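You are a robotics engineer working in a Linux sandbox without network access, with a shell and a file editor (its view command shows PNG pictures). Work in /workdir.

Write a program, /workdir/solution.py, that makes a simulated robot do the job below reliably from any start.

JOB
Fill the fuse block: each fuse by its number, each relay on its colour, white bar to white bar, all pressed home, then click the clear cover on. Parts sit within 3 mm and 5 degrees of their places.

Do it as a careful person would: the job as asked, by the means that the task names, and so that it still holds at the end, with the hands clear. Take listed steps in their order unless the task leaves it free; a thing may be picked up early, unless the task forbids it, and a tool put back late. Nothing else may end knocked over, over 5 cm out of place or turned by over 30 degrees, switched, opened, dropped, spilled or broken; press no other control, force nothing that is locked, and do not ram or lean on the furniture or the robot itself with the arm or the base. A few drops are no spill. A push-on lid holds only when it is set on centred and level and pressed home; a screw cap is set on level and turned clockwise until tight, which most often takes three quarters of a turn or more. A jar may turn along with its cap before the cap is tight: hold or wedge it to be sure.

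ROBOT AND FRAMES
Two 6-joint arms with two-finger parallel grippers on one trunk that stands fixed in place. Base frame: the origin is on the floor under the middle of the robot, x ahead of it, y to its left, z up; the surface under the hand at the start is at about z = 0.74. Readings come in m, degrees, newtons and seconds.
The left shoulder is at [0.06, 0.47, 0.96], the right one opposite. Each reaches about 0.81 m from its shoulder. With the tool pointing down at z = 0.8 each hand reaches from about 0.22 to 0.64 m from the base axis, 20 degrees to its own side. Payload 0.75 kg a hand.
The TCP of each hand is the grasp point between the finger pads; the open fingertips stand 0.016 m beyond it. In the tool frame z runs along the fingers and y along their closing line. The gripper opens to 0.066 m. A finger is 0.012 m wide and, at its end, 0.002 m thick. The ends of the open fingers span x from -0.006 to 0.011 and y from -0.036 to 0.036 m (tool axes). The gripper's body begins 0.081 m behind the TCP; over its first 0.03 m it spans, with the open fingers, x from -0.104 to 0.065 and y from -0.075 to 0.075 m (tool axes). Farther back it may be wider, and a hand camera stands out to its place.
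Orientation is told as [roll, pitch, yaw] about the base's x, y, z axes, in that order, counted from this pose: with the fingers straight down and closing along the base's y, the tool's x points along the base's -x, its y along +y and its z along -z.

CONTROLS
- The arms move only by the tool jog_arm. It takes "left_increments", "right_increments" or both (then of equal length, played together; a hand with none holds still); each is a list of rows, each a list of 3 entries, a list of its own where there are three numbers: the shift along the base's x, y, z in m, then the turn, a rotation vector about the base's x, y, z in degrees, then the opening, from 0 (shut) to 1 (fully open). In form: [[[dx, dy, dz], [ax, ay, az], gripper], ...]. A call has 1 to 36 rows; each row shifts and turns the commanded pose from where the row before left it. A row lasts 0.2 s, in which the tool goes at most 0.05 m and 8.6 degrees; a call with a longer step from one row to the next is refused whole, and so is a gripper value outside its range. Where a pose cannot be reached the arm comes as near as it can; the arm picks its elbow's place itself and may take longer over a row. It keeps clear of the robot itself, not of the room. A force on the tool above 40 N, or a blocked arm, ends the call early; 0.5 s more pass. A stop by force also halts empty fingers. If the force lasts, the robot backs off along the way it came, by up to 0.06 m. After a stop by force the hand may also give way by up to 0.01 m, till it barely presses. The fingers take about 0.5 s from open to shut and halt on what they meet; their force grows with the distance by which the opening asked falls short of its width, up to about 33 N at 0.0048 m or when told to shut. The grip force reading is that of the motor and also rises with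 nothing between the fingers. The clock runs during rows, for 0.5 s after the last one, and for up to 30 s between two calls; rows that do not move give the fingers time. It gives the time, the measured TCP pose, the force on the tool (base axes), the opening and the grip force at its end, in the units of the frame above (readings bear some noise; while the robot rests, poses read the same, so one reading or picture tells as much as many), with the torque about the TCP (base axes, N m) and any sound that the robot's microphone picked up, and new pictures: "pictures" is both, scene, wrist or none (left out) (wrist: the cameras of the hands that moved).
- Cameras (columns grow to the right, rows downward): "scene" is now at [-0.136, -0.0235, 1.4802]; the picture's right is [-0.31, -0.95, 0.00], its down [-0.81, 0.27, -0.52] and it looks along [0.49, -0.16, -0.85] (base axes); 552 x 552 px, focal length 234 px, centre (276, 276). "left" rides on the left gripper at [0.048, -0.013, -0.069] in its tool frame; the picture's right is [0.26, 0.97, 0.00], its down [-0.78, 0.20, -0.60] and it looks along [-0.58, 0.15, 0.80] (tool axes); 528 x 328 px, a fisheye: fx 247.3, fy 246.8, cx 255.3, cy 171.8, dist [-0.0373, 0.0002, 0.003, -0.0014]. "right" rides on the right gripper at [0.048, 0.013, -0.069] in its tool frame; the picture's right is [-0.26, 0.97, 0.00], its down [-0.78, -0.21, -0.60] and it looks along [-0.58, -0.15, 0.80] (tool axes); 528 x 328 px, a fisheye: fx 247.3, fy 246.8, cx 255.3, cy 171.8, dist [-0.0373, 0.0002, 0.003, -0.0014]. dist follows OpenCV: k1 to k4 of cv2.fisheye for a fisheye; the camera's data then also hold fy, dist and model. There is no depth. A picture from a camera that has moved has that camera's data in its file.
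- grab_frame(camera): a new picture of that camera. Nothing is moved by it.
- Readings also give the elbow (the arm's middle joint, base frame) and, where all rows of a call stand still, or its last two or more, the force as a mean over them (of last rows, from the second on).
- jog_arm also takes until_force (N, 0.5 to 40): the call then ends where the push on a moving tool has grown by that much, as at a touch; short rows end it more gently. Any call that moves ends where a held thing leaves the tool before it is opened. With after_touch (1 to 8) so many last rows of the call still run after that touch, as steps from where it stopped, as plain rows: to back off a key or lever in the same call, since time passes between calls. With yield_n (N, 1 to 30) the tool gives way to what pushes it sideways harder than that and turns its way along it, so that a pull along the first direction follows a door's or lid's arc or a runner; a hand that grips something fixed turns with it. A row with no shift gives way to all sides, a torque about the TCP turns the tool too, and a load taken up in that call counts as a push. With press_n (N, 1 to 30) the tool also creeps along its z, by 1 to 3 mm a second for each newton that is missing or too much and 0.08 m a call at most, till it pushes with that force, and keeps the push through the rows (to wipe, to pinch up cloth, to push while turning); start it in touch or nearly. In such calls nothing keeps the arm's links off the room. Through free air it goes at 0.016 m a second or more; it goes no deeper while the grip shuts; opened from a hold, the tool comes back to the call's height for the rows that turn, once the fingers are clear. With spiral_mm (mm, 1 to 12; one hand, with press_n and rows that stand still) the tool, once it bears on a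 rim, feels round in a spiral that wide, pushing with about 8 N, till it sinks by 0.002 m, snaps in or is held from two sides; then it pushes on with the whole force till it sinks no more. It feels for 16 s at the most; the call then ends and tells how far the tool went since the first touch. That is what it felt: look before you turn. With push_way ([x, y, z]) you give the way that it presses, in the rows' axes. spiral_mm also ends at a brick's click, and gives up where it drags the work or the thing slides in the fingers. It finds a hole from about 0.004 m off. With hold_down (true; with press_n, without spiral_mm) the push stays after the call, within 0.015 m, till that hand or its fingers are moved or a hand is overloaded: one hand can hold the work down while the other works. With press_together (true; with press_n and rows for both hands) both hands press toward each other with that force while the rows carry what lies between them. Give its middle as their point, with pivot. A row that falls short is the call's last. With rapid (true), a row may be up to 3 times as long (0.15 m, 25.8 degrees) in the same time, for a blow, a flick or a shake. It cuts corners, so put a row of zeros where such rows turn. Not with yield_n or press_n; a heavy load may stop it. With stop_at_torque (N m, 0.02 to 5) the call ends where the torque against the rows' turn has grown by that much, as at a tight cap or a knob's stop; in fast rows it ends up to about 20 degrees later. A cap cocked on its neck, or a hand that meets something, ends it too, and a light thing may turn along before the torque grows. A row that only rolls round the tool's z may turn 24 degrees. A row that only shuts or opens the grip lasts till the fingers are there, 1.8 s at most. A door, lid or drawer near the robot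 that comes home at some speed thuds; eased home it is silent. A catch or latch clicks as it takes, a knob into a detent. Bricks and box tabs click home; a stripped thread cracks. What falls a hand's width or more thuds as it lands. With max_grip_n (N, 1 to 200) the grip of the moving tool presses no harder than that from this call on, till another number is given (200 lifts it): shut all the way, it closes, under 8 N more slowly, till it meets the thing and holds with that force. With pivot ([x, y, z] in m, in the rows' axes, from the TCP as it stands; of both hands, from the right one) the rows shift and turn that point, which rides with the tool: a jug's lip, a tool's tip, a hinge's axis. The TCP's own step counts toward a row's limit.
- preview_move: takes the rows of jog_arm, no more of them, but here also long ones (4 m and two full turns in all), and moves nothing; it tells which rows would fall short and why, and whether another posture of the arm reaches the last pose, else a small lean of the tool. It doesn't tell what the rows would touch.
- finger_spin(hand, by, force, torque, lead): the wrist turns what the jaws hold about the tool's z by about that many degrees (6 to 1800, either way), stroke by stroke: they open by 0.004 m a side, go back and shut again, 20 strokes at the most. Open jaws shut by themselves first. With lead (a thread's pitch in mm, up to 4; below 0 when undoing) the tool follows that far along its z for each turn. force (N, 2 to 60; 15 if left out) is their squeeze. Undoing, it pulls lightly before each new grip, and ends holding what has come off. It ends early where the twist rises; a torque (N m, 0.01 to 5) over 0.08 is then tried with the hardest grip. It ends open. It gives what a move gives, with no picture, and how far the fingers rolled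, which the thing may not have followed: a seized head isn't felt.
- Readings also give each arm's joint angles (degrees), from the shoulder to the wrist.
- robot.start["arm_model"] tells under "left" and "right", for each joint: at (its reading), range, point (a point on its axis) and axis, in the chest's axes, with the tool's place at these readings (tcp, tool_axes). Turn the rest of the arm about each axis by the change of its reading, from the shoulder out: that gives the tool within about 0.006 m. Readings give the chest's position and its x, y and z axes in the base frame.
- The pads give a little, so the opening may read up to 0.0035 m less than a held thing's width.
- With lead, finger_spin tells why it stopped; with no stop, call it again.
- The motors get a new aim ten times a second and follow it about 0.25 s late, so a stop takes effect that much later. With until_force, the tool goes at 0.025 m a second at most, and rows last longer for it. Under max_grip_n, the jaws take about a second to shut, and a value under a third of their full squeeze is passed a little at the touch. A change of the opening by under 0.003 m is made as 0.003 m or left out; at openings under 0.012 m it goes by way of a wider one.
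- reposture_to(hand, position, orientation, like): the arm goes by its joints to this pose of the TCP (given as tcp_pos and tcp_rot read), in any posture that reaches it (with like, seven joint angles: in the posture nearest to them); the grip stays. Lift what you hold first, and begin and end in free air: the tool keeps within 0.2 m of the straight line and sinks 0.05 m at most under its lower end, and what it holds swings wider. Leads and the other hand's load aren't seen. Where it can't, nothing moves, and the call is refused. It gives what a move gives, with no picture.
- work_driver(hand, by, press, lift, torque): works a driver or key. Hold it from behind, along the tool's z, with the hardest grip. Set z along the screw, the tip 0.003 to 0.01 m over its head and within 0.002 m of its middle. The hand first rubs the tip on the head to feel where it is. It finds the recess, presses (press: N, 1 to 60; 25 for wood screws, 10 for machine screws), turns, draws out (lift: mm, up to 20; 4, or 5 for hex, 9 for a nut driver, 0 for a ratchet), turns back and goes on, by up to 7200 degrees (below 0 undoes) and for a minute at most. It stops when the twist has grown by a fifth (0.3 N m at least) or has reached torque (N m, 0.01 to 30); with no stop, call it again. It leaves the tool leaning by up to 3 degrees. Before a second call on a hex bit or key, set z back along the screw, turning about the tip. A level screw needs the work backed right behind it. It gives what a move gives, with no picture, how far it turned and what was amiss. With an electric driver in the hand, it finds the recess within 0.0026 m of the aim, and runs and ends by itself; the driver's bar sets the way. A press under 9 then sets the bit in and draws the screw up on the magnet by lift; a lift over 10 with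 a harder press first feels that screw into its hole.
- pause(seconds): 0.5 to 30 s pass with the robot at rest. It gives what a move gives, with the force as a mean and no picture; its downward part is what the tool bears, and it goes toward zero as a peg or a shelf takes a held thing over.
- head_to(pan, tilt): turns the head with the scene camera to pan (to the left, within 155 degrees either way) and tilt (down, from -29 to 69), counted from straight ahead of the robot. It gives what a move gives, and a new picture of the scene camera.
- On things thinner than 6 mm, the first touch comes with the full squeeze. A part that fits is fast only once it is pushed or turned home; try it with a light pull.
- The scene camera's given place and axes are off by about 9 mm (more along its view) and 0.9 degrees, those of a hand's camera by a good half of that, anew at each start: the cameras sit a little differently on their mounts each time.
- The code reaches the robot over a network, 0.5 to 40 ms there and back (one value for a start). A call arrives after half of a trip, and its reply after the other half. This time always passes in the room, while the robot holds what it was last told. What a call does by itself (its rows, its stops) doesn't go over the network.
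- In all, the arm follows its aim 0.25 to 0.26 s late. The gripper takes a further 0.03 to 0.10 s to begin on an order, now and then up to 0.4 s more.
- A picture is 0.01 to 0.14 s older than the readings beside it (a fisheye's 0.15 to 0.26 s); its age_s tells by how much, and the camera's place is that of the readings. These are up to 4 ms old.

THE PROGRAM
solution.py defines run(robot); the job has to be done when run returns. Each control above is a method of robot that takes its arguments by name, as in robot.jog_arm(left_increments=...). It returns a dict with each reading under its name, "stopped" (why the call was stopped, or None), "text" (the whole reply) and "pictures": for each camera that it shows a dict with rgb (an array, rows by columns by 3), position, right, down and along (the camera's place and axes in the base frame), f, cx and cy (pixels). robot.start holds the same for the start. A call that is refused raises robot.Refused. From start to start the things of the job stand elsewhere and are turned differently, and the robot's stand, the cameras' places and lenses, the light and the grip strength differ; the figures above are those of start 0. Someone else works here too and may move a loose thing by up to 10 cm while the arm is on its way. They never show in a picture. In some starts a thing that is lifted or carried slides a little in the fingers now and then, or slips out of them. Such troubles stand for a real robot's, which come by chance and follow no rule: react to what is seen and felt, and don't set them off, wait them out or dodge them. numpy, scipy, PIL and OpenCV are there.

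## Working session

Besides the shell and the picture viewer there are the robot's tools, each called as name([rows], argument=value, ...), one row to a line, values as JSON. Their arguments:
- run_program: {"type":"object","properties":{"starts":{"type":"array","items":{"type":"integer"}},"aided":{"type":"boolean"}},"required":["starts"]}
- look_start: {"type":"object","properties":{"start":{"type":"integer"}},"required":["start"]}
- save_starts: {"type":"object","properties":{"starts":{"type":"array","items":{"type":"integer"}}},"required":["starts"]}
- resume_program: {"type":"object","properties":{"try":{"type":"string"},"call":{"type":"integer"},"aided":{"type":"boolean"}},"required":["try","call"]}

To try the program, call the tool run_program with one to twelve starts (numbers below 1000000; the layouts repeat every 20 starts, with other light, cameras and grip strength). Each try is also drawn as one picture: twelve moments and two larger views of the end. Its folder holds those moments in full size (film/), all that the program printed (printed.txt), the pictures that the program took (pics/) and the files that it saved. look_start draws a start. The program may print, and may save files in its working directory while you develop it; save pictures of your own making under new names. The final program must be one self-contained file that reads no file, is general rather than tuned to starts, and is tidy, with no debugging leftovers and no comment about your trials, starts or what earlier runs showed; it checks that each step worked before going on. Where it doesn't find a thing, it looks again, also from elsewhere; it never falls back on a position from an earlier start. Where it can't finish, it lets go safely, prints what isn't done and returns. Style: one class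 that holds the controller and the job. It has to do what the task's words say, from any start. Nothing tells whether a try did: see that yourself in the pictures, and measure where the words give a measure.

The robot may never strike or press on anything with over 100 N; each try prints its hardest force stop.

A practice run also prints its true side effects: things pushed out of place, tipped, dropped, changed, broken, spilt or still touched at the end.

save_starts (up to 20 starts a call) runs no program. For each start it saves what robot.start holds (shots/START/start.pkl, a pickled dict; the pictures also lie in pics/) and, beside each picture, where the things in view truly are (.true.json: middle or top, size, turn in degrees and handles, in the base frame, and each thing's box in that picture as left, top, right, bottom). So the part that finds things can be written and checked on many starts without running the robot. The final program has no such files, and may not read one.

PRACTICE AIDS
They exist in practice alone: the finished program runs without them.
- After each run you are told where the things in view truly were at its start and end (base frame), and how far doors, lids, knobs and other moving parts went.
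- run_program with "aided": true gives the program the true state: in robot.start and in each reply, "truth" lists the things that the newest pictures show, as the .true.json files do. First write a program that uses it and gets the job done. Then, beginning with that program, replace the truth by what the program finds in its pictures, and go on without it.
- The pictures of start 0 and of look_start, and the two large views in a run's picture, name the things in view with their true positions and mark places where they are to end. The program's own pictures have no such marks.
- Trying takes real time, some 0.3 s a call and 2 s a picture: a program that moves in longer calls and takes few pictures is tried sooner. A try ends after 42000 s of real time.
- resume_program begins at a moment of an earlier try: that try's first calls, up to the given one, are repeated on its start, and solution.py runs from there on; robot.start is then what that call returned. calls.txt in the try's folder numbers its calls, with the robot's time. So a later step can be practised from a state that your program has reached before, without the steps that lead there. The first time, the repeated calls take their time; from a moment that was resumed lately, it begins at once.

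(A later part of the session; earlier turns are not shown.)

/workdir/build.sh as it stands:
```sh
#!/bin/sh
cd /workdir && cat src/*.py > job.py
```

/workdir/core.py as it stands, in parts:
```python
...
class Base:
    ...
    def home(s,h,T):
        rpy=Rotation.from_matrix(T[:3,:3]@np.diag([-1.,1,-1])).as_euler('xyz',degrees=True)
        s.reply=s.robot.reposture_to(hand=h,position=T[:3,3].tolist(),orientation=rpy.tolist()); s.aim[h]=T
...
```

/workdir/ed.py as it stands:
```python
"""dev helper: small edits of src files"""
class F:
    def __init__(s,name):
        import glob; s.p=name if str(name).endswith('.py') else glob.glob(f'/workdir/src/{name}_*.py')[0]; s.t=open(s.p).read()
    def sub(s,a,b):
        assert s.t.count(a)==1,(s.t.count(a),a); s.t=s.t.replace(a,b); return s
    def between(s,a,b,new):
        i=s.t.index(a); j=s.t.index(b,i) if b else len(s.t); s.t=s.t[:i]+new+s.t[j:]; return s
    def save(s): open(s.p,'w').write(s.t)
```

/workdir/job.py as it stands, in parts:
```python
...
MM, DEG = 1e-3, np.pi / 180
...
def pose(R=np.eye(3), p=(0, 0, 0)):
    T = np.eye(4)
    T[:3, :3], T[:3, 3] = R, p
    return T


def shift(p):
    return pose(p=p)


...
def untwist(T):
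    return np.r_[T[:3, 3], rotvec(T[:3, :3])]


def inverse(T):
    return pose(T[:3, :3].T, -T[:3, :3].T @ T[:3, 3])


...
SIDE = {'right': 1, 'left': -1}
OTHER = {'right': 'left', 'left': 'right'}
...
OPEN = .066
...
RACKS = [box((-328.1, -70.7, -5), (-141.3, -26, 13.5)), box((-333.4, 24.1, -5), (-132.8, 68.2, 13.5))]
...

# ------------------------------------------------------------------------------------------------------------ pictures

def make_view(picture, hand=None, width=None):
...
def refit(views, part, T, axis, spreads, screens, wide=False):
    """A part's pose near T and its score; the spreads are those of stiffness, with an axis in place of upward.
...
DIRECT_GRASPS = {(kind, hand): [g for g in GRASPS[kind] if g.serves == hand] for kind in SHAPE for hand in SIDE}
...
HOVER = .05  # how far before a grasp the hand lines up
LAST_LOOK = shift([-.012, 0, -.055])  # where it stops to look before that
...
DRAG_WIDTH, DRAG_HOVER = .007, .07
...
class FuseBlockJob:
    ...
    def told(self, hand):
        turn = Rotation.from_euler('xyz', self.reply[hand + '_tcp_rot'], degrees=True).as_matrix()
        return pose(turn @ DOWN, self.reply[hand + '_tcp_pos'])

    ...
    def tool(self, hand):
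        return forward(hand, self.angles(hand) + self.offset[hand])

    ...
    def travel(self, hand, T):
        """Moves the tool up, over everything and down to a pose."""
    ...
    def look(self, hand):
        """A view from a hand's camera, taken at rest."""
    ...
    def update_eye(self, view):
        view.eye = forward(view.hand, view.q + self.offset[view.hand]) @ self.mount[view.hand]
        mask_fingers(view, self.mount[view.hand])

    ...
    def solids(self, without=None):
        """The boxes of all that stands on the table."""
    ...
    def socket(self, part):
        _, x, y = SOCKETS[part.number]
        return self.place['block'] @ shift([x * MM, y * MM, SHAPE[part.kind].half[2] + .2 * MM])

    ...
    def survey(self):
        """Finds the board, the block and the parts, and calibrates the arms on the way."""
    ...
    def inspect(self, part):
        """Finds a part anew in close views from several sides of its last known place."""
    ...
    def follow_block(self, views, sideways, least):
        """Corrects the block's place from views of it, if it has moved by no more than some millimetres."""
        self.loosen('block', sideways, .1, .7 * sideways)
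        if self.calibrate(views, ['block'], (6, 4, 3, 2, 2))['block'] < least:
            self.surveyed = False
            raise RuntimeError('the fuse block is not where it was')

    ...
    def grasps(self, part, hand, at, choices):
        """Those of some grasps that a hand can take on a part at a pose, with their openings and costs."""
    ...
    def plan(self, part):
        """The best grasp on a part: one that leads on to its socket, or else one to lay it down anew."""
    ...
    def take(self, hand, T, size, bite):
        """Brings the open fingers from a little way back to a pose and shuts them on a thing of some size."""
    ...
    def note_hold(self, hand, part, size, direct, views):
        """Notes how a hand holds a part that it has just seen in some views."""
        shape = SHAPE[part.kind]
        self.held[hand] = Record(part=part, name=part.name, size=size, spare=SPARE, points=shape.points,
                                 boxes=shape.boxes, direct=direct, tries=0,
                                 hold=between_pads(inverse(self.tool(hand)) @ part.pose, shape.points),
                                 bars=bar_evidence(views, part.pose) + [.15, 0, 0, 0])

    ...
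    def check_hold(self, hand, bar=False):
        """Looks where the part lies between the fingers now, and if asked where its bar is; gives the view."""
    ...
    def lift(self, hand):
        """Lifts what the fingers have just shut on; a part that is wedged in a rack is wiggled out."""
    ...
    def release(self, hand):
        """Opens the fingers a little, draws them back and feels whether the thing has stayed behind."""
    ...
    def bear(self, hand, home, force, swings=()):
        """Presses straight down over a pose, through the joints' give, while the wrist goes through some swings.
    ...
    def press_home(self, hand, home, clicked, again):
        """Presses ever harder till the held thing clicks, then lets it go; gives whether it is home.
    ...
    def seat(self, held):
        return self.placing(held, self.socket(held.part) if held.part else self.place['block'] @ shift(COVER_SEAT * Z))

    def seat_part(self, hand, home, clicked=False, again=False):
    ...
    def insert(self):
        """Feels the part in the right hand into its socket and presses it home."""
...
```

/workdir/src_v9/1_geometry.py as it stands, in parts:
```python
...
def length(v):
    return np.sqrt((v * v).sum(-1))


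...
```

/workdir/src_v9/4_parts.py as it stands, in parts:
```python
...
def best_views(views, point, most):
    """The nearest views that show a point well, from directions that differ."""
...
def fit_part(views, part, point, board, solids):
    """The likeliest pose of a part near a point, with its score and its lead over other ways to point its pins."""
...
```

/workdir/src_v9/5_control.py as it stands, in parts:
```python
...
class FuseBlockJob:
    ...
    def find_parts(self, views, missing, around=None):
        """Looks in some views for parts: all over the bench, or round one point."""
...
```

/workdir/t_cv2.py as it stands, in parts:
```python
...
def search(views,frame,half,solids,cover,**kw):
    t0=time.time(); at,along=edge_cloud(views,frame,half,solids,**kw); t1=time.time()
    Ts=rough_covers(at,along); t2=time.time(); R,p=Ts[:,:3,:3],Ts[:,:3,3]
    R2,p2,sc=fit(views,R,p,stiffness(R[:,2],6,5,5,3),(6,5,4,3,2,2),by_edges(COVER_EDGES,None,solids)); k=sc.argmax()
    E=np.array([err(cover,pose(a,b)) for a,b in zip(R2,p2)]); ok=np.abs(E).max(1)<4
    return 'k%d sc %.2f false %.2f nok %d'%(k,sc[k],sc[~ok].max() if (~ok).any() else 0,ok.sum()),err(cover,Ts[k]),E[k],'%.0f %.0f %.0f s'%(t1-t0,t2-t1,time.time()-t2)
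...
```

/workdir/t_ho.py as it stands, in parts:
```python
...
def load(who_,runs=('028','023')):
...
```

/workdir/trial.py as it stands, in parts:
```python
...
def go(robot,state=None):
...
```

View /workdir/v/m42.png

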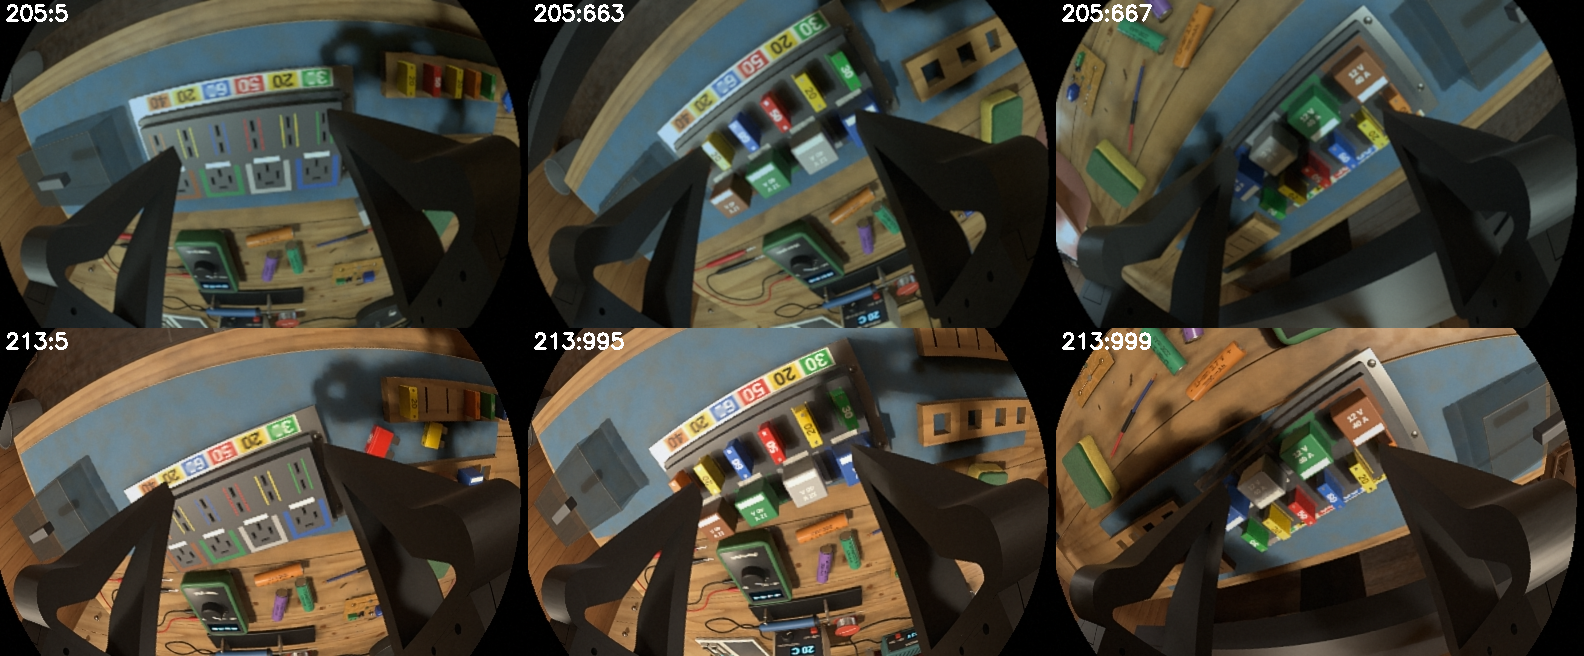

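```bash
cd /workdir && cat runs/042_start205/pics/005_right.json | cut -c1-600; echo; cat > off.py <<'E'
"""Offline job from an unaided run's pictures."""
import glob,json,os,pickle,sys
import job as J
from job import *
np.set_printoptions(precision=2,suppress=True,linewidth=200)
def names(run):
    return sorted((os.path.basename(f)[:-4] for f in glob.glob(f'/workdir/runs/{run}/pics/*.png')),key=lambda n:int(n.split('_')[0]))
def pic(run,n):
    d=json.load(open(f'/workdir/runs/{run}/pics/{n}.json')); d=d.get('camera',d); d['rgb']=cv2.imread(f'/workdir/runs/{run}/pics/{n}.png')[...,::-1]; return d
class Off(FuseBlockJob):
    def __init__(s,run):
        s.runname=run; st={h+k:v for h in SIDE for k,v in (('_tcp_rot',[0,0,0]),('_tcp_pos',[.3,0,1]))}
        N=names(run); sc=[n for n in N if n.endswith('scene')][1]; k=N.index(sc)
        super().__init__(Record(start=st,Refused=KeyError,head_to=lambda **kw:{'pictures':{'scene':pic(run,sc)}}))
        rest=N[k+1:k+16]; r=[n for n in rest[:7] if n.endswith('right')]; l=[n for n in rest[len(r):len(r)+8] if n.endswith('left')]
        s.queue=[r+l]
    def park(s,h): pass
    def view(s,n,width=.066):
        hand=n.split('_')[1]; v=make_view(pic(s.runname,n),hand,width); v.gains=s.gains[hand]; s.update_eye(v); return v
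    def sweep(s,*a): return [s.view(n) for n in s.queue.pop(0)] if s.queue else []
E
cat > t_seat.py <<'E'
from off import *
for run,ns in (('042_start205',(663,665,667,670)),('042_start213',(995,997,999,1001))):
    s=Off(run); s.survey(); print(run,s.gains)
    for p in s.parts: p.seated=True; p.pose=s.socket(p)
    views=[s.view('%03d_right'%n) for n in ns]; s.follow_block(views,1,.2)
    for p in s.parts:
        T,sc=refit(views,p,s.socket(p),Z,(1,3,2,2),s.solids(p)[len(RACKS):]); o=untwist(inverse(s.socket(p))@T)
        print('  ',p.name,'%.2f'%sc,o[:3]/MM,o[3:]/DEG)
    s.robot=None; pickle.dump((s,views),open(f'v/{run}.pkl','wb'))
E
python3 t_seat.py
```

```text
{"position": [0.2607, -0.2724, 0.977], "right": [0.2487, 0.9681, -0.0323], "down": [0.8522, -0.2029, 0.4823], "along": [0.4603, -0.1475, -0.8754], "f": 247.3, "cx": 255.3, "cy": 171.8, "fy": 246.8, "dist": [-0.0373, 0.0002, 0.003, -0.0014], "model": "fisheye", "age_s": 0.158}

042_start205 {'right': array([1.13, 1.  , 0.91]), 'left': array([1.01, 1.  , 1.03])}
   green fuse 0.53 [-0.23 -0.2  -0.2 ] [0.07 0.76 0.11]
   yellow fuse 0.60 [-0.07 -0.22 -0.68] [ 0.54 -1.46 -0.24]
   red fuse 0.70 [-0.1  -0.49  0.4 ] [ 0.03 -0.32 -0.61]
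   blue fuse 0.63 [ 0.03 -0.32  0.06] [ 0.11 -0.24  0.51]
   yellow fuse 0.60 [ 0.06 -0.4  -0.09] [ 0.55 -1.05  0.33]
   orange fuse 0.42 [ 0.09 -0.45 -0.57] [ 0.33 -0.61 -0.08]
   blue relay 0.48 [0.17 0.26 0.41] [-2.47  1.33  0.12]
   grey relay 0.38 [ 0.04 -0.21  0.23] [-0.83  0.15  0.16]
   green relay 0.58 [ 0.02 -0.31  0.75] [-0.67  0.23  0.32]
   brown relay 0.40 [ 0.04 -0.28  0.03] [-1.36  1.44 -0.1 ]
042_start213 {'right': array([0.93, 1.  , 1.03]), 'left': array([0.95, 1.  , 1.02])}
   green fuse 0.59 [-0.45 -0.14  0.31] [-0.16  1.38  0.54]
   yellow fuse 0.68 [-0.05 -0.29 -0.29] [ 0.48 -0.91  0.28]
   red fuse 0.71 [-0.04 -0.39  0.25] [ 0.2  -0.77 -0.06]
   blue fuse 0.65 [-0.08 -0.47  0.3 ] [ 0.06 -0.34 -0.01]
   yellow fuse 0.60 [ 0.33 -0.56  0.2 ] [ 0.85 -2.62  0.12]
   orange fuse 0.35 [-0.27 -0.49 -0.06] [ 0.42 -0.29  0.63]
   blue relay 0.58 [-0.06  0.27  0.14] [-1.25  0.91  1.08]
   grey relay 0.33 [0.07 0.12 0.21] [-0.94 -0.29 -0.28]
   green relay 0.65 [-0.   -0.02  0.47] [-0.86  0.56  0.06]
   brown relay 0.40 [ 0.02 -0.34  0.4 ] [-0.95  1.38  0.81]
```

```bash
cd /workdir && cat > t_seat2.py <<'E'
from off import *
import collections,re
S=collections.defaultdict(list)
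for f in sorted(glob.glob('runs/0[34]*_start*/log.txt')):
    for l in open(f):
        m=re.search(r'refit \d+ check_seats sc (\S+) \[(.*?)\] \[(.*?)\]',l)
        if m: S[f].append((float(m[1]),length(np.array(m[2].split(),float)),length(np.array(m[3].split(),float))))
A=np.array([v[:10] for v in S.values() if len(v)>=10]); print(A.shape)
print('score min',A[...,0].min(0)); print('p10',np.percentile(A[...,0],10,0)); print('med',np.median(A[...,0],0)); print('shift max',A[...,1].max(0)); print('turn max',A[...,2].max(0))
E=[]
for run in ['042_start%d'%k for k in (205,213,204,207,208,210,212,215)]:
    s=Off(run); keep=[]; sw=s.sweep
    def sweep(*a):
        v=sw(*a); keep.extend(v); return v
    s.sweep=sweep; s.find_parts=lambda *a:None; s.survey()
    for p in s.parts: p.seated=True; p.pose=s.socket(p)
    E.append([refit(keep[:4],p,s.socket(p),Z,(1,3,2,2),[])[1] for p in s.parts])
print('empty max',np.max(E,0)); print('empty med',np.median(E,0))
E
python3 t_seat2.py
```

```text
(31, 10, 3)
score min [0.5  0.52 0.64 0.53 0.53 0.53 0.5  0.4  0.53 0.45]
p10 [0.54 0.6  0.66 0.59 0.57 0.56 0.52 0.49 0.55 0.49]
med [0.59 0.67 0.7  0.62 0.62 0.59 0.55 0.55 0.59 0.53]
shift max [1.54 1.18 1.17 1.16 1.24 0.95 1.39 1.1  1.49 1.58]
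turn max [2.38 3.62 1.53 1.32 3.08 2.35 3.2  2.72 3.39 2.85]
empty max [0.26 0.35 0.24 0.36 0.38 0.24 0.3  0.2  0.26 0.29]
empty med [0.09 0.16 0.1  0.21 0.24 0.18 0.13 0.14 0.14 0.15]
```

```bash
cd /workdir && cat > t_seat3.py <<'E'
from off import *
import off
for run,sets in (('042_start205',((7,(672,674,677,679,681,683)),(9,(687,689,691,693,695,697)))),('042_start213',((7,(1030,1032,1034,1037,1039,1041)),(9,(1045,1047,1049,1051,1053,1055))))):
    s,_=pickle.load(open(f'v/{run}.pkl','rb'))
    for k,ns in sets:
        p=s.parts[k]; p.seated=False; p.pose=s.socket(p); views=[s.view('%03d_right'%n) for n in ns]
        c=s.socket(p)[:3,3]
        T,sc,lead=fit_part(best_views(views,c,6),p,c,s.place['board'],s.solids(p)); o=untwist(inverse(s.socket(p))@T)
        r=refit(views,p,s.socket(p),Z,(1,3,2,2),s.solids(p)[len(RACKS):])
        print(run,p.name,'fit_part %.2f lead %.2f'%(sc,lead),o[:3]/MM,o[3:]/DEG,'refit %.2f'%r[1])
        s.find_parts(views,[p],c); print('    found',None if p.pose is None else untwist(inverse(s.socket(p))@p.pose)*[1e3,1e3,1e3,57,57,57])
        p.seated=True; p.pose=s.socket(p)
E
python3 t_seat3.py
```

```text
042_start205 grey relay fit_part -0.02 lead 0.01 [ 1.1  -1.48 -7.96] [74.35 60.92 60.77] refit 0.38
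    found None
042_start205 brown relay fit_part -0.05 lead 0.01 [  0.    -0.06 -28.4 ] [172.83  50.22  -0.04] refit 0.38
    found None
042_start213 grey relay fit_part -0.10 lead 0.02 [  1.24  -0.48 -22.28] [ 30.24  86.28 -30.29] refit 0.40
    found None
042_start213 brown relay fit_part 0.02 lead 0.05 [ -2.75   2.22 -15.25] [-102.62   77.94  -59.53] refit 0.44
    found None
```

```bash
cd /workdir && grep -c "did not click" runs/0[34]*/printed.txt | grep -v ":0"; python3 - <<'E'
from ed import F
f=F(6)
f.sub("""        off = inverse(self.socket(part)) @ seen
        if self.held[hand].direct and length(off[:2, 3]) < 3 * MM and off[2, 3] < 8 * MM and off[2, 2] > .98:
            self.seat_part(hand, shift(-off[2, 3] * Z) @ self.tool(hand), again=True)
        else:
            self.lift(hand)
            part.pose = None
            self.check_hold(hand, bar=True)
            part.failed.pop()
""","""        self.lift(hand)
        part.pose, part.inserted = None, False
        self.check_hold(hand, bar=True)
        part.failed.pop()
""")
f.sub('''        """Presses ever harder till the held thing clicks, then lets it go; gives whether it is home.

        A thing that is pressed again may have clicked before: it is home if it is right down under a firm push.
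''','''        """Presses ever harder till the held thing clicks, then lets it go; gives whether it is home, and its height.

        A thing that is pressed again may have clicked before: it is home if it is right down under a firm push.
''')
f.sub("""        self.bear(hand, home, 20)
        self.bear(hand, home, 0)
        self.release(hand)
        return clicked
""","""        height, _ = self.bear(hand, home, 20)
        self.bear(hand, home, 0)
        self.release(hand)
        return clicked, 0 if clicked else np.clip(height, 0, 7 * MM)
""")
f.sub("""        part.pose = None
        part.seated = self.press_home(hand, home, clicked, again)
        part.checked, part.pose = part.seated and again, self.socket(part)
        if not part.seated:
            part.failed.append((None, None))
            raise RuntimeError(f'the {part.name} did not click home')
""","""        part.pose, part.inserted, part.checked = None, True, part.checked and again
        part.seated, height = self.press_home(hand, home, clicked, again)
        part.pose = shift(height * Z) @ self.socket(part)
        if not part.seated:
            part.failed.append((None, None))
            raise RuntimeError(f'the {part.name} did not click home')

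    def in_socket(self, part):
        off = inverse(self.socket(part)) @ part.pose
        return length(off[:2, 3]) < 3 * MM and off[2, 3] < 8 * MM and off[2, 2] > .98

    def press_again(self, part):
        \"\"\"Takes hold of a part in its socket, which shows that it is there, and presses it home once more.\"\"\"
        hand, height = 'right', max(0, part.pose[2, 3] - self.socket(part)[2, 3])
        at, part.pose = shift(height * Z) @ self.socket(part), None
        grasp = min(self.grasps(part, hand, at, DIRECT_GRASPS[part.kind, hand]), key=lambda g: g.cost)
        self.park(OTHER[hand])
        self.grip[hand] = grasp.opening / OPEN
        self.travel(hand, at @ grasp.tool @ LAST_LOOK)
        views = [self.look(hand)]
        self.follow_block(views, .7, 0)
        at = shift(height * Z) @ self.socket(part)
        self.take(hand, at @ grasp.tool, grasp.size, grasp.bite)
        part.pose = at
        self.note_hold(hand, part, grasp.size, True, views)
        self.seat_part(hand, shift(-height * Z) @ self.tool(hand), again=True)
""")
f.sub("""                part.seated = part.checked = score > .4 and length(off[:3]) < 2.2 * MM and length(off[3:]) < 4 * DEG
                if not part.seated:
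                    print(f'The {part.name} does not look seated.')
                    part.failed.append((None, None))
""","""                part.seated = score > .4 and length(off[:3]) < 2.2 * MM and length(off[3:]) < 4 * DEG
                part.pose, part.checked = self.socket(part), True
                if not part.seated:
                    print(f'The pictures leave a doubt about the {part.name}; it is checked by touch.')
""")
f.sub("""        if not self.press_home(hand, self.seat(held), clicked, again):
""","""        if not self.press_home(hand, self.seat(held), clicked, again)[0]:
""")
f.sub("""        if part.failed or part.pose[2, 2] < .999:
            self.inspect(part)
        grasp = self.plan(part)
""","""        if (part.failed or part.pose[2, 2] < .999) and not self.in_socket(part):
            self.inspect(part)
        if self.in_socket(part):
            return self.press_again(part)
        grasp = self.plan(part)
""")
f.save()
f=F(5)
f.sub("""                                 pose=None, lead=0, least=.55, seated=False, checked=False, decoys=[], failed=[])
                          for k, colour in enumerate(colours)]""","""                                 pose=None, lead=0, least=.55, decoys=[], failed=[], inserted=False, seated=False,
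                                 checked=False) for k, colour in enumerate(colours)]""")
f.sub("""            if part.pose is None:
                part.decoys, part.least = [], .47
""","""            if part.pose is None and part.inserted:
                part.pose = self.socket(part)
            elif part.pose is None:
                part.decoys, part.least = [], .47
""")
f.save()
E
./build.sh; awk 'length>120' job.py; sed -n 60,85p trial.py | cut -c1-260
```

```text
        s.share=super().calibrate(*a,**k); return s.share
    def feed(s,hand,T,way):
        n=s.robot.n; r=super().feed(hand,T,way); log('   feed',s.robot.n,'n%d'%(s.robot.n-n),d6(T,s.tool(hand))); return r
    def find_parts(s,views,missing,around=None):
        super().find_parts(views,missing,around)
        for p in missing: log('   found',p.name,'NONE' if p.pose is None else '%s lead %.2f %s'%(np.round(p.pose[:3,3]/MM),p.lead,s.true_of(p,p.pose)))
        os.makedirs('finds',exist_ok=True); pickle.dump(([Record(**{**vars(v),'maps':{}}) for v in views],[p.number for p in missing],around,s.robot.truth),open('finds/%04d.pkl'%s.robot.n,'wb'))
    def bear(s,hand,home,force,circle=()):
        r=super().bear(hand,home,force,circle); H=s.held[hand].hold if s.held[hand] else np.eye(4); v=untwist(s.tool(hand)@inverse(home)); p=(s.tool(hand)@H)[:3,3]-(home@H)[:3,3]
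        log('   bear',s.robot.n,force,'%.1f'%(np.abs(circle).max()*220) if len(circle) else '',np.round(p/MM,1),np.round(v[3:]/DEG,1),'F',np.round(s.force(hand)),'CLICK' if r[1] else ''); return r
    def feel_in(s,hand,home,depth):
        h=s.held[hand]
        if h.part and h.part.kind=='relay': log('   bars',np.round(h.bars*100))
        return super().feel_in(hand,home,depth)
    def fit_cover(s,views,Ts,*a):
        U,sc=super().fit_cover(views,Ts,*a); T=Ts[0]; t=[t for t in s.robot.truth if 'cover' in t['name']]; n=s.robot.n
        log('   cover',n,'sc %.2f'%sc,d6(T,U),'err %s yaw %.1f/%s'%(np.round((carry(U,[0,0,-.016])-t[0]['centre'])/MM,1),np.arctan2(U[1,0],U[0,0])/DEG,t[0]['yaw']) if t else '')
        os.makedirs('covers',exist_ok=True); pickle.dump(([Record(**{**vars(v),'maps':{}}) for v in views],T,U,a,s.solids()),open('covers/%04d.pkl'%n,'wb'))
        return U,sc
def _wrap(name):
    def f(s,*a,**k):
        log('%s %d t=%.0f'%(name,s.robot.n,s.reply.get('time',0)),*[x.name if hasattr(x,'name') else x for x in a if hasattr(x,'name') or isinstance(x,str)])
        return getattr(FuseBlockJob,name)(s,*a,**k)
    setattr(Trial,name,f)
for n in ('survey','inspect','pick','drag','examine','lay','hand_over','insert','check_seats','close_cover'):
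    if hasattr(FuseBlockJob,n): _wrap(n)
```

```bash
cd /workdir && python3 - <<'E'
from ed import F
f=F(6)
f.between("    def press_again(self, part):","    def insert(self):",'''    def press_again(self, part):
        """Takes hold of a part in its socket, which shows that it is there, and presses it home once more."""
        hand, raised = 'right', shift(Z * max(0, part.pose[2, 3] - self.socket(part)[2, 3]))
        at, part.pose = raised @ self.socket(part), None
        grasp = min(self.grasps(part, hand, at, DIRECT_GRASPS[part.kind, hand]), key=lambda g: g.cost)
        self.park(OTHER[hand])
        self.grip[hand] = grasp.opening / OPEN
        self.travel(hand, at @ grasp.tool @ shift(-HOVER * Z))
        views = [self.look(hand)]
        self.take(hand, at @ grasp.tool, grasp.size, grasp.bite)
        part.pose = at
        self.note_hold(hand, part, grasp.size, True, views)
        self.seat_part(hand, inverse(raised) @ self.tool(hand), again=True)

''')
f.save()
f=F(5)
f.sub("""            if part.pose is None and part.inserted:
                part.pose = self.socket(part)
            elif part.pose is None:
                part.decoys, part.least = [], .47
""","""            if part.pose is None:
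                part.decoys, part.least = [], .47
                part.pose = self.socket(part) if part.inserted else None
""")
f.save()
E
./build.sh; awk 'length>120' job.py; grep -n "def press_again" -B8 -A18 job.py; sed -i "s/'check_seats','close_cover')/'check_seats','close_cover','press_again')/" trial.py; ls runs/040_start223/st_*.pkl | tail -3; grep -n "check_seats\|close_cover" runs/040_start223/log.txt | head -2;  grep -n "^check_seats" runs/040_start*/log.txt
```

```text
1659-        if not part.seated:
1660-            part.failed.append((None, None))
1661-            raise RuntimeError(f'the {part.name} did not click home')
1662-
1663-    def in_socket(self, part):
1664-        off = inverse(self.socket(part)) @ part.pose
1665-        return length(off[:2, 3]) < 3 * MM and off[2, 3] < 8 * MM and off[2, 2] > .98
1666-
1667:    def press_again(self, part):
1668-        """Takes hold of a part in its socket, which shows that it is there, and presses it home once more."""
1669-        hand, raised = 'right', shift(Z * max(0, part.pose[2, 3] - self.socket(part)[2, 3]))
1670-        at, part.pose = raised @ self.socket(part), None
1671-        grasp = min(self.grasps(part, hand, at, DIRECT_GRASPS[part.kind, hand]), key=lambda g: g.cost)
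1672-        self.park(OTHER[hand])
1673-        self.grip[hand] = grasp.opening / OPEN
1674-        self.travel(hand, at @ grasp.tool @ shift(-HOVER * Z))
1675-        views = [self.look(hand)]
1676-        self.take(hand, at @ grasp.tool, grasp.size, grasp.bite)
1677-        part.pose = at
1678-        self.note_hold(hand, part, grasp.size, True, views)
1679-        self.seat_part(hand, inverse(raised) @ self.tool(hand), again=True)
1680-
1681-    def insert(self):
1682-        """Feels the part in the right hand into its socket and presses it home."""
1683-        hand, held = 'right', self.held['right']
1684-        part, pins = held.part, SHAPE[held.part.kind].pin_length
1685-        self.park('left')
runs/040_start223/st_0591.pkl
runs/040_start223/st_0613.pkl
runs/040_start223/st_0621.pkl
304:check_seats 613 t=919
306:   refit 621 check_seats sc 0.58 [ 0.2 -0.  -0.5] [ 0.6 -2.   0.4] err [ 5.  -3.  -1.2] tilt 2/0 was [ 4.9 -2.5 -0.7] t 0/0
runs/040_start206/log.txt:348:check_seats 690 t=1101
runs/040_start221/log.txt:307:check_seats 607 t=908
runs/040_start222/log.txt:338:check_seats 687 t=1124
runs/040_start223/log.txt:304:check_seats 613 t=919
runs/040_start226/log.txt:365:check_seats 696 t=1180
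runs/040_start241/log.txt:289:check_seats 559 t=841
```

```bash
cd /workdir && cat > solution.py <<'E'
import sys; sys.path.insert(0,'/workdir')
import trial, job
_r=job.refit
def refit(*a,**k):
    T,sc=_r(*a,**k)
    return T,(0 if sys._getframe(1).f_code.co_name=='check_seats' else sc)
job.refit=refit
def run(robot):
    far=robot.start['time']>915
    trial.go(robot,'040_start223/st_0613.pkl' if far else '040_start221/st_0607.pkl')
E
```

```text
(no output)
```

resume_program(try="040_start223", call=613, aided=true)

```text
start 223: the program ran to its end; ended at 1247 s after 269 calls; force stops 10, the hardest at 43 N; side effects: none; picture: runs/043_start223/film.png
truly, at the start (base frame, m): fuse block middle [0.388, -0.202, 0.769], turned -89.0 degrees; blue cube relay middle [0.424, 0.057, 0.772], turned -89.0 degrees; grey cube relay middle [0.426, -0.043, 0.772], turned -89.0 degrees; green cube relay middle [0.423, 0.213, 0.754], turned 95.0 degrees; brown cube relay middle [0.425, 0.007, 0.772], turned -179.0 degrees; thirty amp fuse middle [0.352, 0.118, 0.77], turned -3.0 degrees; twenty amp fuse middle [0.331, 0.016, 0.771], turned -89.0 degrees; fifty amp fuse middle [0.332, -0.015, 0.771], turned -89.0 degrees; sixty amp fuse middle [0.477, 0.209, 0.744], turned -61.0 degrees; twenty amp fuse middle [0.332, -0.046, 0.771], turned -89.0 degrees; forty amp fuse middle [0.33, 0.047, 0.771], turned -89.0 degrees; clear fuse cover middle [0.389, -0.439, 0.784], turned -89.0 degrees; blue work board middle [0.384, -0.202, 0.753], turned -89.0 degrees; multimeter knob middle [0.591, -0.3, 0.776], turned to 0.0 degrees (shut 0.0, open 120.0); lithium cell middle [0.552, -0.2, 0.749], turned -78.0 degrees; multimeter middle [0.605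, -0.305, 0.754], turned -90.0 degrees
truly, at the end (base frame, m): fuse block middle [0.387, -0.203, 0.769], turned -89.0 degrees; blue cube relay middle [0.415, -0.134, 0.794], turned -89.0 degrees; grey cube relay middle [0.416, -0.179, 0.793], turned -89.0 degrees; green cube relay middle [0.417, -0.224, 0.793], turned -90.0 degrees; brown cube relay middle [0.418, -0.269, 0.793], turned -89.0 degrees; thirty amp fuse middle [0.373, -0.128, 0.791], turned 91.0 degrees; twenty amp fuse middle [0.373, -0.158, 0.791], turned -89.0 degrees; fifty amp fuse middle [0.374, -0.188, 0.791], turned -89.0 degrees; sixty amp fuse middle [0.375, -0.218, 0.791], turned 91.0 degrees; twenty amp fuse middle [0.376, -0.248, 0.791], turned -89.0 degrees; forty amp fuse middle [0.376, -0.278, 0.791], turned 91.0 degrees; clear fuse cover middle [0.395, -0.202, 0.804], turned -89.0 degrees; blue work board middle [0.383, -0.203, 0.753], turned -89.0 degrees; red test probe middle [0.55, -0.41, 0.745], turned -90.0 degrees; black test probe middle [0.574, -0.41, 0.745], turned -90.0 degrees; memory stick middle [0.565, 0.468, 0.775], turned -90.0 degrees
truly, parts that move: multimeter knob turns from 0 (shut) to 120 (open) degrees: 0 at the start, 0 to 0 on the way, 0 at the end
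The pictures leave a doubt about the green fuse; it is checked by touch.
The pictures leave a doubt about the yellow fuse; it is checked by touch.
The pictures leave a doubt about the red fuse; it is checked by touch.
The pictures leave a doubt about the blue fuse; it is checked by touch.
The pictures leave a doubt about the yellow fuse; it is checked by touch.
The pictures leave a doubt about the orange fuse; it is checked by touch.
The pictures leave a doubt about the blue relay; it is checked by touch.
The pictures leave a doubt about the grey relay; it is checked by touch.
The pictures leave a doubt about the green relay; it is checked by touch.
The pictures leave a doubt about the brown relay; it is checked by touch.
The block is filled and covered.
end t=1247 calls 882 cpu 9
```

resume_program(try="040_start221", call=607, aided=true)

```text
start 221: the program ran to its end; ended at 1235 s after 279 calls; force stops 13, the hardest at 43 N; side effects: none; picture: runs/044_start221/film.png
truly, at the start (base frame, m): fuse block middle [0.285, -0.193, 0.769], turned -89.0 degrees; blue cube relay middle [0.323, 0.065, 0.772], turned -89.0 degrees; grey cube relay middle [0.325, -0.035, 0.772], turned -89.0 degrees; green cube relay middle [0.348, 0.177, 0.759], turned 120.0 degrees; brown cube relay middle [0.324, 0.015, 0.772], turned -179.0 degrees; thirty amp fuse middle [0.209, 0.175, 0.744], turned 93.0 degrees; twenty amp fuse middle [0.23, 0.025, 0.771], turned -89.0 degrees; fifty amp fuse middle [0.23, -0.006, 0.771], turned -89.0 degrees; sixty amp fuse middle [0.348, 0.265, 0.744], turned 17.0 degrees; twenty amp fuse middle [0.231, -0.037, 0.771], turned -89.0 degrees; forty amp fuse middle [0.23, 0.056, 0.771], turned -89.0 degrees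; clear fuse cover middle [0.285, -0.43, 0.784], turned -89.0 degrees; multimeter knob middle [0.491, -0.3, 0.776], turned to 0.0 degrees (shut 0.0, open 120.0); multimeter middle [0.505, -0.305, 0.754], turned -90.0 degrees; black test lead plug middle [0.525, -0.352, 0.748], turned 90.0 degrees; lithium cell middle [0.452, -0.2, 0.749], turned -78.0 degrees
truly, at the end (base frame, m): fuse block middle [0.284, -0.195, 0.769], turned -89.0 degrees; blue cube relay middle [0.313, -0.127, 0.793], turned -89.0 degrees; grey cube relay middle [0.314, -0.172, 0.793], turned -89.0 degrees; green cube relay middle [0.315, -0.217, 0.793], turned -90.0 degrees; brown cube relay middle [0.315, -0.262, 0.794], turned -89.0 degrees; thirty amp fuse middle [0.271, -0.12, 0.791], turned 91.0 degrees; twenty amp fuse middle [0.271, -0.15, 0.791], turned -89.0 degrees; fifty amp fuse middle [0.272, -0.18, 0.791], turned -89.0 degrees; sixty amp fuse middle [0.272, -0.21, 0.791], turned 91.0 degrees; twenty amp fuse middle [0.273, -0.24, 0.791], turned -89.0 degrees; forty amp fuse middle [0.273, -0.27, 0.791], turned -89.0 degrees; clear fuse cover middle [0.292, -0.194, 0.804], turned -89.0 degrees; red test probe middle [0.45, -0.41, 0.745], turned -90.0 degrees; black test probe middle [0.474, -0.41, 0.745], turned -90.0 degrees; memory stick middle [0.465, 0.468, 0.775], turned -90.0 degrees; multimeter knob middle [0.491, -0.3, 0.776], turned to 0.0 degrees (shut 0.0, open 120.0)
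truly, parts that move: multimeter knob turns from 0 (shut) to 120 (open) degrees: 0 at the start, 0 to 0 on the way, 0 at the end
The pictures leave a doubt about the green fuse; it is checked by touch.
The pictures leave a doubt about the yellow fuse; it is checked by touch.
The pictures leave a doubt about the red fuse; it is checked by touch.
The pictures leave a doubt about the blue fuse; it is checked by touch.
The pictures leave a doubt about the yellow fuse; it is checked by touch.
The pictures leave a doubt about the orange fuse; it is checked by touch.
The pictures leave a doubt about the blue relay; it is checked by touch.
The pictures leave a doubt about the grey relay; it is checked by touch.
The pictures leave a doubt about the green relay; it is checked by touch.
The pictures leave a doubt about the brown relay; it is checked by touch.
The block is filled and covered.
end t=1235 calls 886 cpu 8
```

```bash
cd /workdir && python3 - <<'E'
from ed import F
f=F(6)
f.sub("    def press_home(self, hand, home, clicked, again):","    def press_home(self, hand, home, clicked, enough):")
f.sub("A thing that is pressed again may have clicked before: it is home if it is right down under a firm push.","A thing that may have clicked before is also home if it is right down under a push that is firm enough.")
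f.sub("        for force in (14, 18, 23, 28, 34, 42):","        for force in PUSHES:")
f.sub("clicked = clicked or again and force > 40 and height < 1.5 * MM","clicked = clicked or force >= enough and height < 1.5 * MM")
f.sub("    def seat_part(self, hand, home, clicked=False, again=False):","    def seat_part(self, hand, home, clicked=False, enough=np.inf):")
f.sub("""        part.pose, part.inserted, part.checked = None, True, part.checked and again
        part.seated, height = self.press_home(hand, home, clicked, again)""","""        part.pose, part.inserted = None, True
        part.seated, height = self.press_home(hand, home, clicked, enough)""")
f.sub("self.seat_part(hand, inverse(raised) @ self.tool(hand), again=True)","self.seat_part(hand, inverse(raised) @ self.tool(hand), enough=PUSHES[-3 if part.checked else -1])")
f.sub("        part.pose, part.inserted = None, False\n","        part.pose, part.inserted, part.checked = None, False, False\n")
f.sub("self.press_home(hand, self.seat(held), clicked, again)[0]:","self.press_home(hand, self.seat(held), clicked, PUSHES[-1] if again else np.inf)[0]:")
f.save()
f=F(5)
f.sub("DRAG_WIDTH, DRAG_HOVER = .007, .07\n","DRAG_WIDTH, DRAG_HOVER = .007, .07\nPUSHES = 14, 18, 23, 28, 34, 42  # newtons with which a thing is pressed home, in turn\n")
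f.save()
E
./build.sh; awk 'length>120' job.py
```

```text
(no output)
```

resume_program(try="040_start221", call=607, aided=true)

```text
start 221: the program ran to its end; ended at 1204 s after 247 calls; force stops 0; side effects: none; picture: runs/045_start221/film.png
truly, at the start (base frame, m): fuse block middle [0.285, -0.193, 0.769], turned -89.0 degrees; blue cube relay middle [0.323, 0.065, 0.772], turned -89.0 degrees; grey cube relay middle [0.325, -0.035, 0.772], turned -89.0 degrees; green cube relay middle [0.348, 0.177, 0.759], turned 120.0 degrees; brown cube relay middle [0.324, 0.015, 0.772], turned -179.0 degrees; thirty amp fuse middle [0.209, 0.175, 0.744], turned 93.0 degrees; twenty amp fuse middle [0.23, 0.025, 0.771], turned -89.0 degrees; fifty amp fuse middle [0.23, -0.006, 0.771], turned -89.0 degrees; sixty amp fuse middle [0.348, 0.265, 0.744], turned 17.0 degrees; twenty amp fuse middle [0.231, -0.037, 0.771], turned -89.0 degrees; forty amp fuse middle [0.23, 0.056, 0.771], turned -89.0 degrees; clear fuse cover middle [0.285, -0.43, 0.784], turned -89.0 degrees; multimeter knob middle [0.491, -0.3, 0.776], turned to 0.0 degrees (shut 0.0, open 120.0); multimeter middle [0.505, -0.305, 0.754], turned -90.0 degrees; black test lead plug middle [0.525, -0.352, 0.748], turned 90.0 degrees; lithium cell middle [0.452, -0.2, 0.749], turned -78.0 degrees
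truly, at the end (base frame, m): fuse block middle [0.285, -0.194, 0.769], turned -89.0 degrees; blue cube relay middle [0.314, -0.127, 0.794], turned -89.0 degrees; grey cube relay middle [0.314, -0.171, 0.793], turned -89.0 degrees; green cube relay middle [0.315, -0.216, 0.793], turned -90.0 degrees; brown cube relay middle [0.315, -0.261, 0.794], turned -89.0 degrees; thirty amp fuse middle [0.271, -0.12, 0.791], turned 91.0 degrees; twenty amp fuse middle [0.272, -0.15, 0.791], turned -89.0 degrees; fifty amp fuse middle [0.272, -0.18, 0.791], turned -89.0 degrees; sixty amp fuse middle [0.273, -0.21, 0.791], turned 91.0 degrees; twenty amp fuse middle [0.273, -0.24, 0.791], turned -89.0 degrees; forty amp fuse middle [0.273, -0.27, 0.791], turned -89.0 degrees; clear fuse cover middle [0.293, -0.194, 0.804], turned -89.0 degrees; red test probe middle [0.45, -0.41, 0.745], turned -90.0 degrees; black test probe middle [0.474, -0.41, 0.745], turned -90.0 degrees; memory stick middle [0.465, 0.468, 0.775], turned -90.0 degrees; multimeter knob middle [0.491, -0.3, 0.776], turned to 0.0 degrees (shut 0.0, open 120.0)
truly, parts that move: multimeter knob turns from 0 (shut) to 120 (open) degrees: 0 at the start, 0 to 0 on the way, 0 at the end
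The pictures leave a doubt about the green fuse; it is checked by touch.
The pictures leave a doubt about the yellow fuse; it is checked by touch.
The pictures leave a doubt about the red fuse; it is checked by touch.
The pictures leave a doubt about the blue fuse; it is checked by touch.
The pictures leave a doubt about the yellow fuse; it is checked by touch.
The pictures leave a doubt about the orange fuse; it is checked by touch.
The pictures leave a doubt about the blue relay; it is checked by touch.
The pictures leave a doubt about the grey relay; it is checked by touch.
The pictures leave a doubt about the green relay; it is checked by touch.
The pictures leave a doubt about the brown relay; it is checked by touch.
The block is filled and covered.
end t=1204 calls 854 cpu 8
```

```bash
cd /workdir && cat > t_marg.py <<'E'
import glob,re,collections,numpy as np
np.set_printoptions(precision=2,suppress=True,linewidth=200)
S=collections.defaultdict(list)
for f in sorted(glob.glob('runs/03[3-7]_start*/log.txt')+glob.glob('runs/040_start*/log.txt')):
    cur='';k=0
    for l in open(f):
        m=re.match(r'\s+plan (\w+ \w+)',l)
        if m: cur=m[1]
        if l.startswith('close_cover'): k=0
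        m=re.search(r'refit \d+ (pick|hand_over) sc (\S+)',l)
        if m: S[m[1],cur if cur in('grey relay','brown relay') else 'other'].append(float(m[2]))
        m=re.search(r'block .* share (\S+)',l)
        if m: S['share',''].append(float(m[1]))
        m=re.search(r'cover \d+ sc (\S+)',l)
        if m: S['cover',min(k,4)].append(float(m[1])); k+=1
for k,v in S.items(): v=np.sort(v); print(k,len(v),v[:6],'med %.2f'%np.median(v))
E
python3 t_marg.py
cat > t_marg2.py <<'E'
from off import *
import job
_fp=job.fit_part; L=[]
def fp(views,part,*a):
    r=_fp(views,part,*a); L.append((part.number,r[1],r[0])); return r
job.fit_part=fp
for run in sorted(os.path.basename(d) for d in glob.glob('runs/036_*')+glob.glob('runs/042_*'))[int(sys.argv[1])::2]:
    s=Off(run); L.clear(); s.survey()
    print(run[-3:],np.array([max([sc for n,sc,T in L if n==p.number and p.pose is not None and T is p.pose],default=0) for p in s.parts]),flush=True)
E
(python3 t_marg2.py 0 > v/m0.txt 2>&1 & python3 t_marg2.py 1 > v/m1.txt 2>&1; wait); sort v/m0.txt v/m1.txt | cut -c1-100
```

```text
('pick', 'other') 363 [0.04 0.08 0.42 0.5  0.53 0.54] med 0.76
('hand_over', 'other') 143 [0.38 0.43 0.45 0.46 0.47 0.47] med 0.58
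('share', '') 682 [0.22 0.25 0.26 0.3  0.3  0.31] med 0.59
('pick', 'grey relay') 46 [0.49 0.56 0.57 0.57 0.59 0.61] med 0.76
('pick', 'brown relay') 49 [0.1  0.31 0.43 0.47 0.49 0.51] med 0.61
('cover', 0) 33 [0.44 0.49 0.52 0.53 0.54 0.56] med 0.58
('cover', 1) 33 [0.22 0.27 0.35 0.35 0.41 0.43] med 0.50
('cover', 2) 30 [0.41 0.42 0.42 0.45 0.46 0.47] med 0.55
('cover', 3) 30 [0.49 0.49 0.5  0.51 0.53 0.53] med 0.54
('hand_over', 'brown relay') 20 [0.35 0.36 0.41 0.42 0.42 0.44] med 0.50
('hand_over', 'grey relay') 14 [0.36 0.4  0.53 0.53 0.53 0.54] med 0.56
('cover', 4) 6 [0.33 0.44 0.48 0.56 0.57 0.62] med 0.52
192 [0.73 0.8  0.84 0.96 0.88 0.88 0.98 1.21 1.19 1.07]
193 [0.74 1.03 1.06 0.83 0.84 0.8  1.03 0.95 1.03 0.85]
194 [1.13 0.81 0.84 1.03 0.85 0.87 1.06 1.08 1.06 0.92]
195 [1.08 0.8  0.83 0.86 1.03 0.83 1.05 1.03 1.33 0.9 ]
196 [1.07 0.84 0.86 0.98 0.81 1.   1.01 1.01 0.64 0.93]
197 [1.03 0.82 1.12 0.8  1.02 0.77 1.03 0.94 0.98 0.81]
198 [0.71 0.72 0.78 1.04 0.74 0.78 0.89 1.19 1.11 0.79]
199 [1.07 0.76 0.86 1.01 0.83 0.76 0.98 1.22 1.09 0.9 ]
200 [1.03 0.81 0.89 1.14 0.82 0.83 0.97 1.12 1.01 0.83]
201 [1.   0.68 0.8  1.   0.74 0.81 0.98 1.   1.12 0.93]
202 [0.94 0.67 0.75 0.71 0.75 0.72 0.98 1.04 1.04 0.84]
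203 [0.75 0.7  0.82 1.1  0.77 0.74 0.97 0.98 1.07 0.82]
204 [0.66 0.74 0.77 0.99 0.75 0.74 1.09 1.13 1.13 0.89]
205 [0.84 0.69 0.84 0.96 0.74 0.85 0.94 0.84 1.12 0.72]
207 [0.74 0.77 0.84 1.11 0.8  0.91 1.01 1.2  1.18 0.89]
208 [1.07 0.72 0.81 0.74 0.74 0.77 1.   1.11 1.16 0.8 ]
209 [0.96 0.63 0.72 0.65 0.74 0.56 1.05 1.09 0.98 1.05]
210 [0.72 0.8  0.86 0.99 0.87 0.83 1.09 1.05 1.13 1.01]
211 [0.68 0.68 0.79 0.83 0.78 0.69 0.93 1.07 0.8  0.83]
212 [0.71 0.79 0.79 0.76 0.83 0.83 1.   1.17 1.17 0.99]
213 [0.7  0.78 1.06 0.83 1.08 0.82 0.99 0.98 1.06 0.81]
214 [1.01 0.79 0.81 0.99 0.82 0.8  0.94 1.06 1.04 0.84]
215 [1.05 0.72 0.86 0.83 1.15 0.76 0.99 1.   1.24 0.81]
216 [1.15 0.83 0.83 0.99 0.83 1.06 0.96 1.04 1.02 0.86]
```

```bash
cd /workdir && python3 - <<'E'
from ed import F
f=F(6)
f.sub("""    def on_board(self, T):
""",'''    def passable(self, usual):
        """The least score for a match in the pictures; after setbacks a poorer one than usual has to do."""
        return usual * .94 ** self.setbacks

    def on_board(self, T):
''')
f.sub("        if score < .3:\n","        if score < self.passable(.3):\n")
f.sub("            if score < .35:\n","            if score < self.passable(.35):\n")
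f.sub("views, best, least = [], None, .42","views, best, least = [], None, self.passable(.42)")
f.sub("        if score < .32 - .02 * self.setbacks:  # a poorer match has to do if no better one is to be had\n","        if score < self.passable(.32):\n")
f.save()
E
./build.sh; awk 'length>120' job.py; grep -n passable job.py; python3 -c "import job"; rm -rf src_v10; cp -r src src_v10; cp job.py final_v10.py; cp job.py solution.py; md5sum solution.py
```

```text
1286:    def passable(self, usual):
1517:        if score < self.passable(.3):
1590:            if score < self.passable(.35):
1722:        views, best, least = [], None, self.passable(.42)
1745:        if score < self.passable(.32):
a3fe2c70b6534c2b444791a4ce0e78f8  solution.py
```

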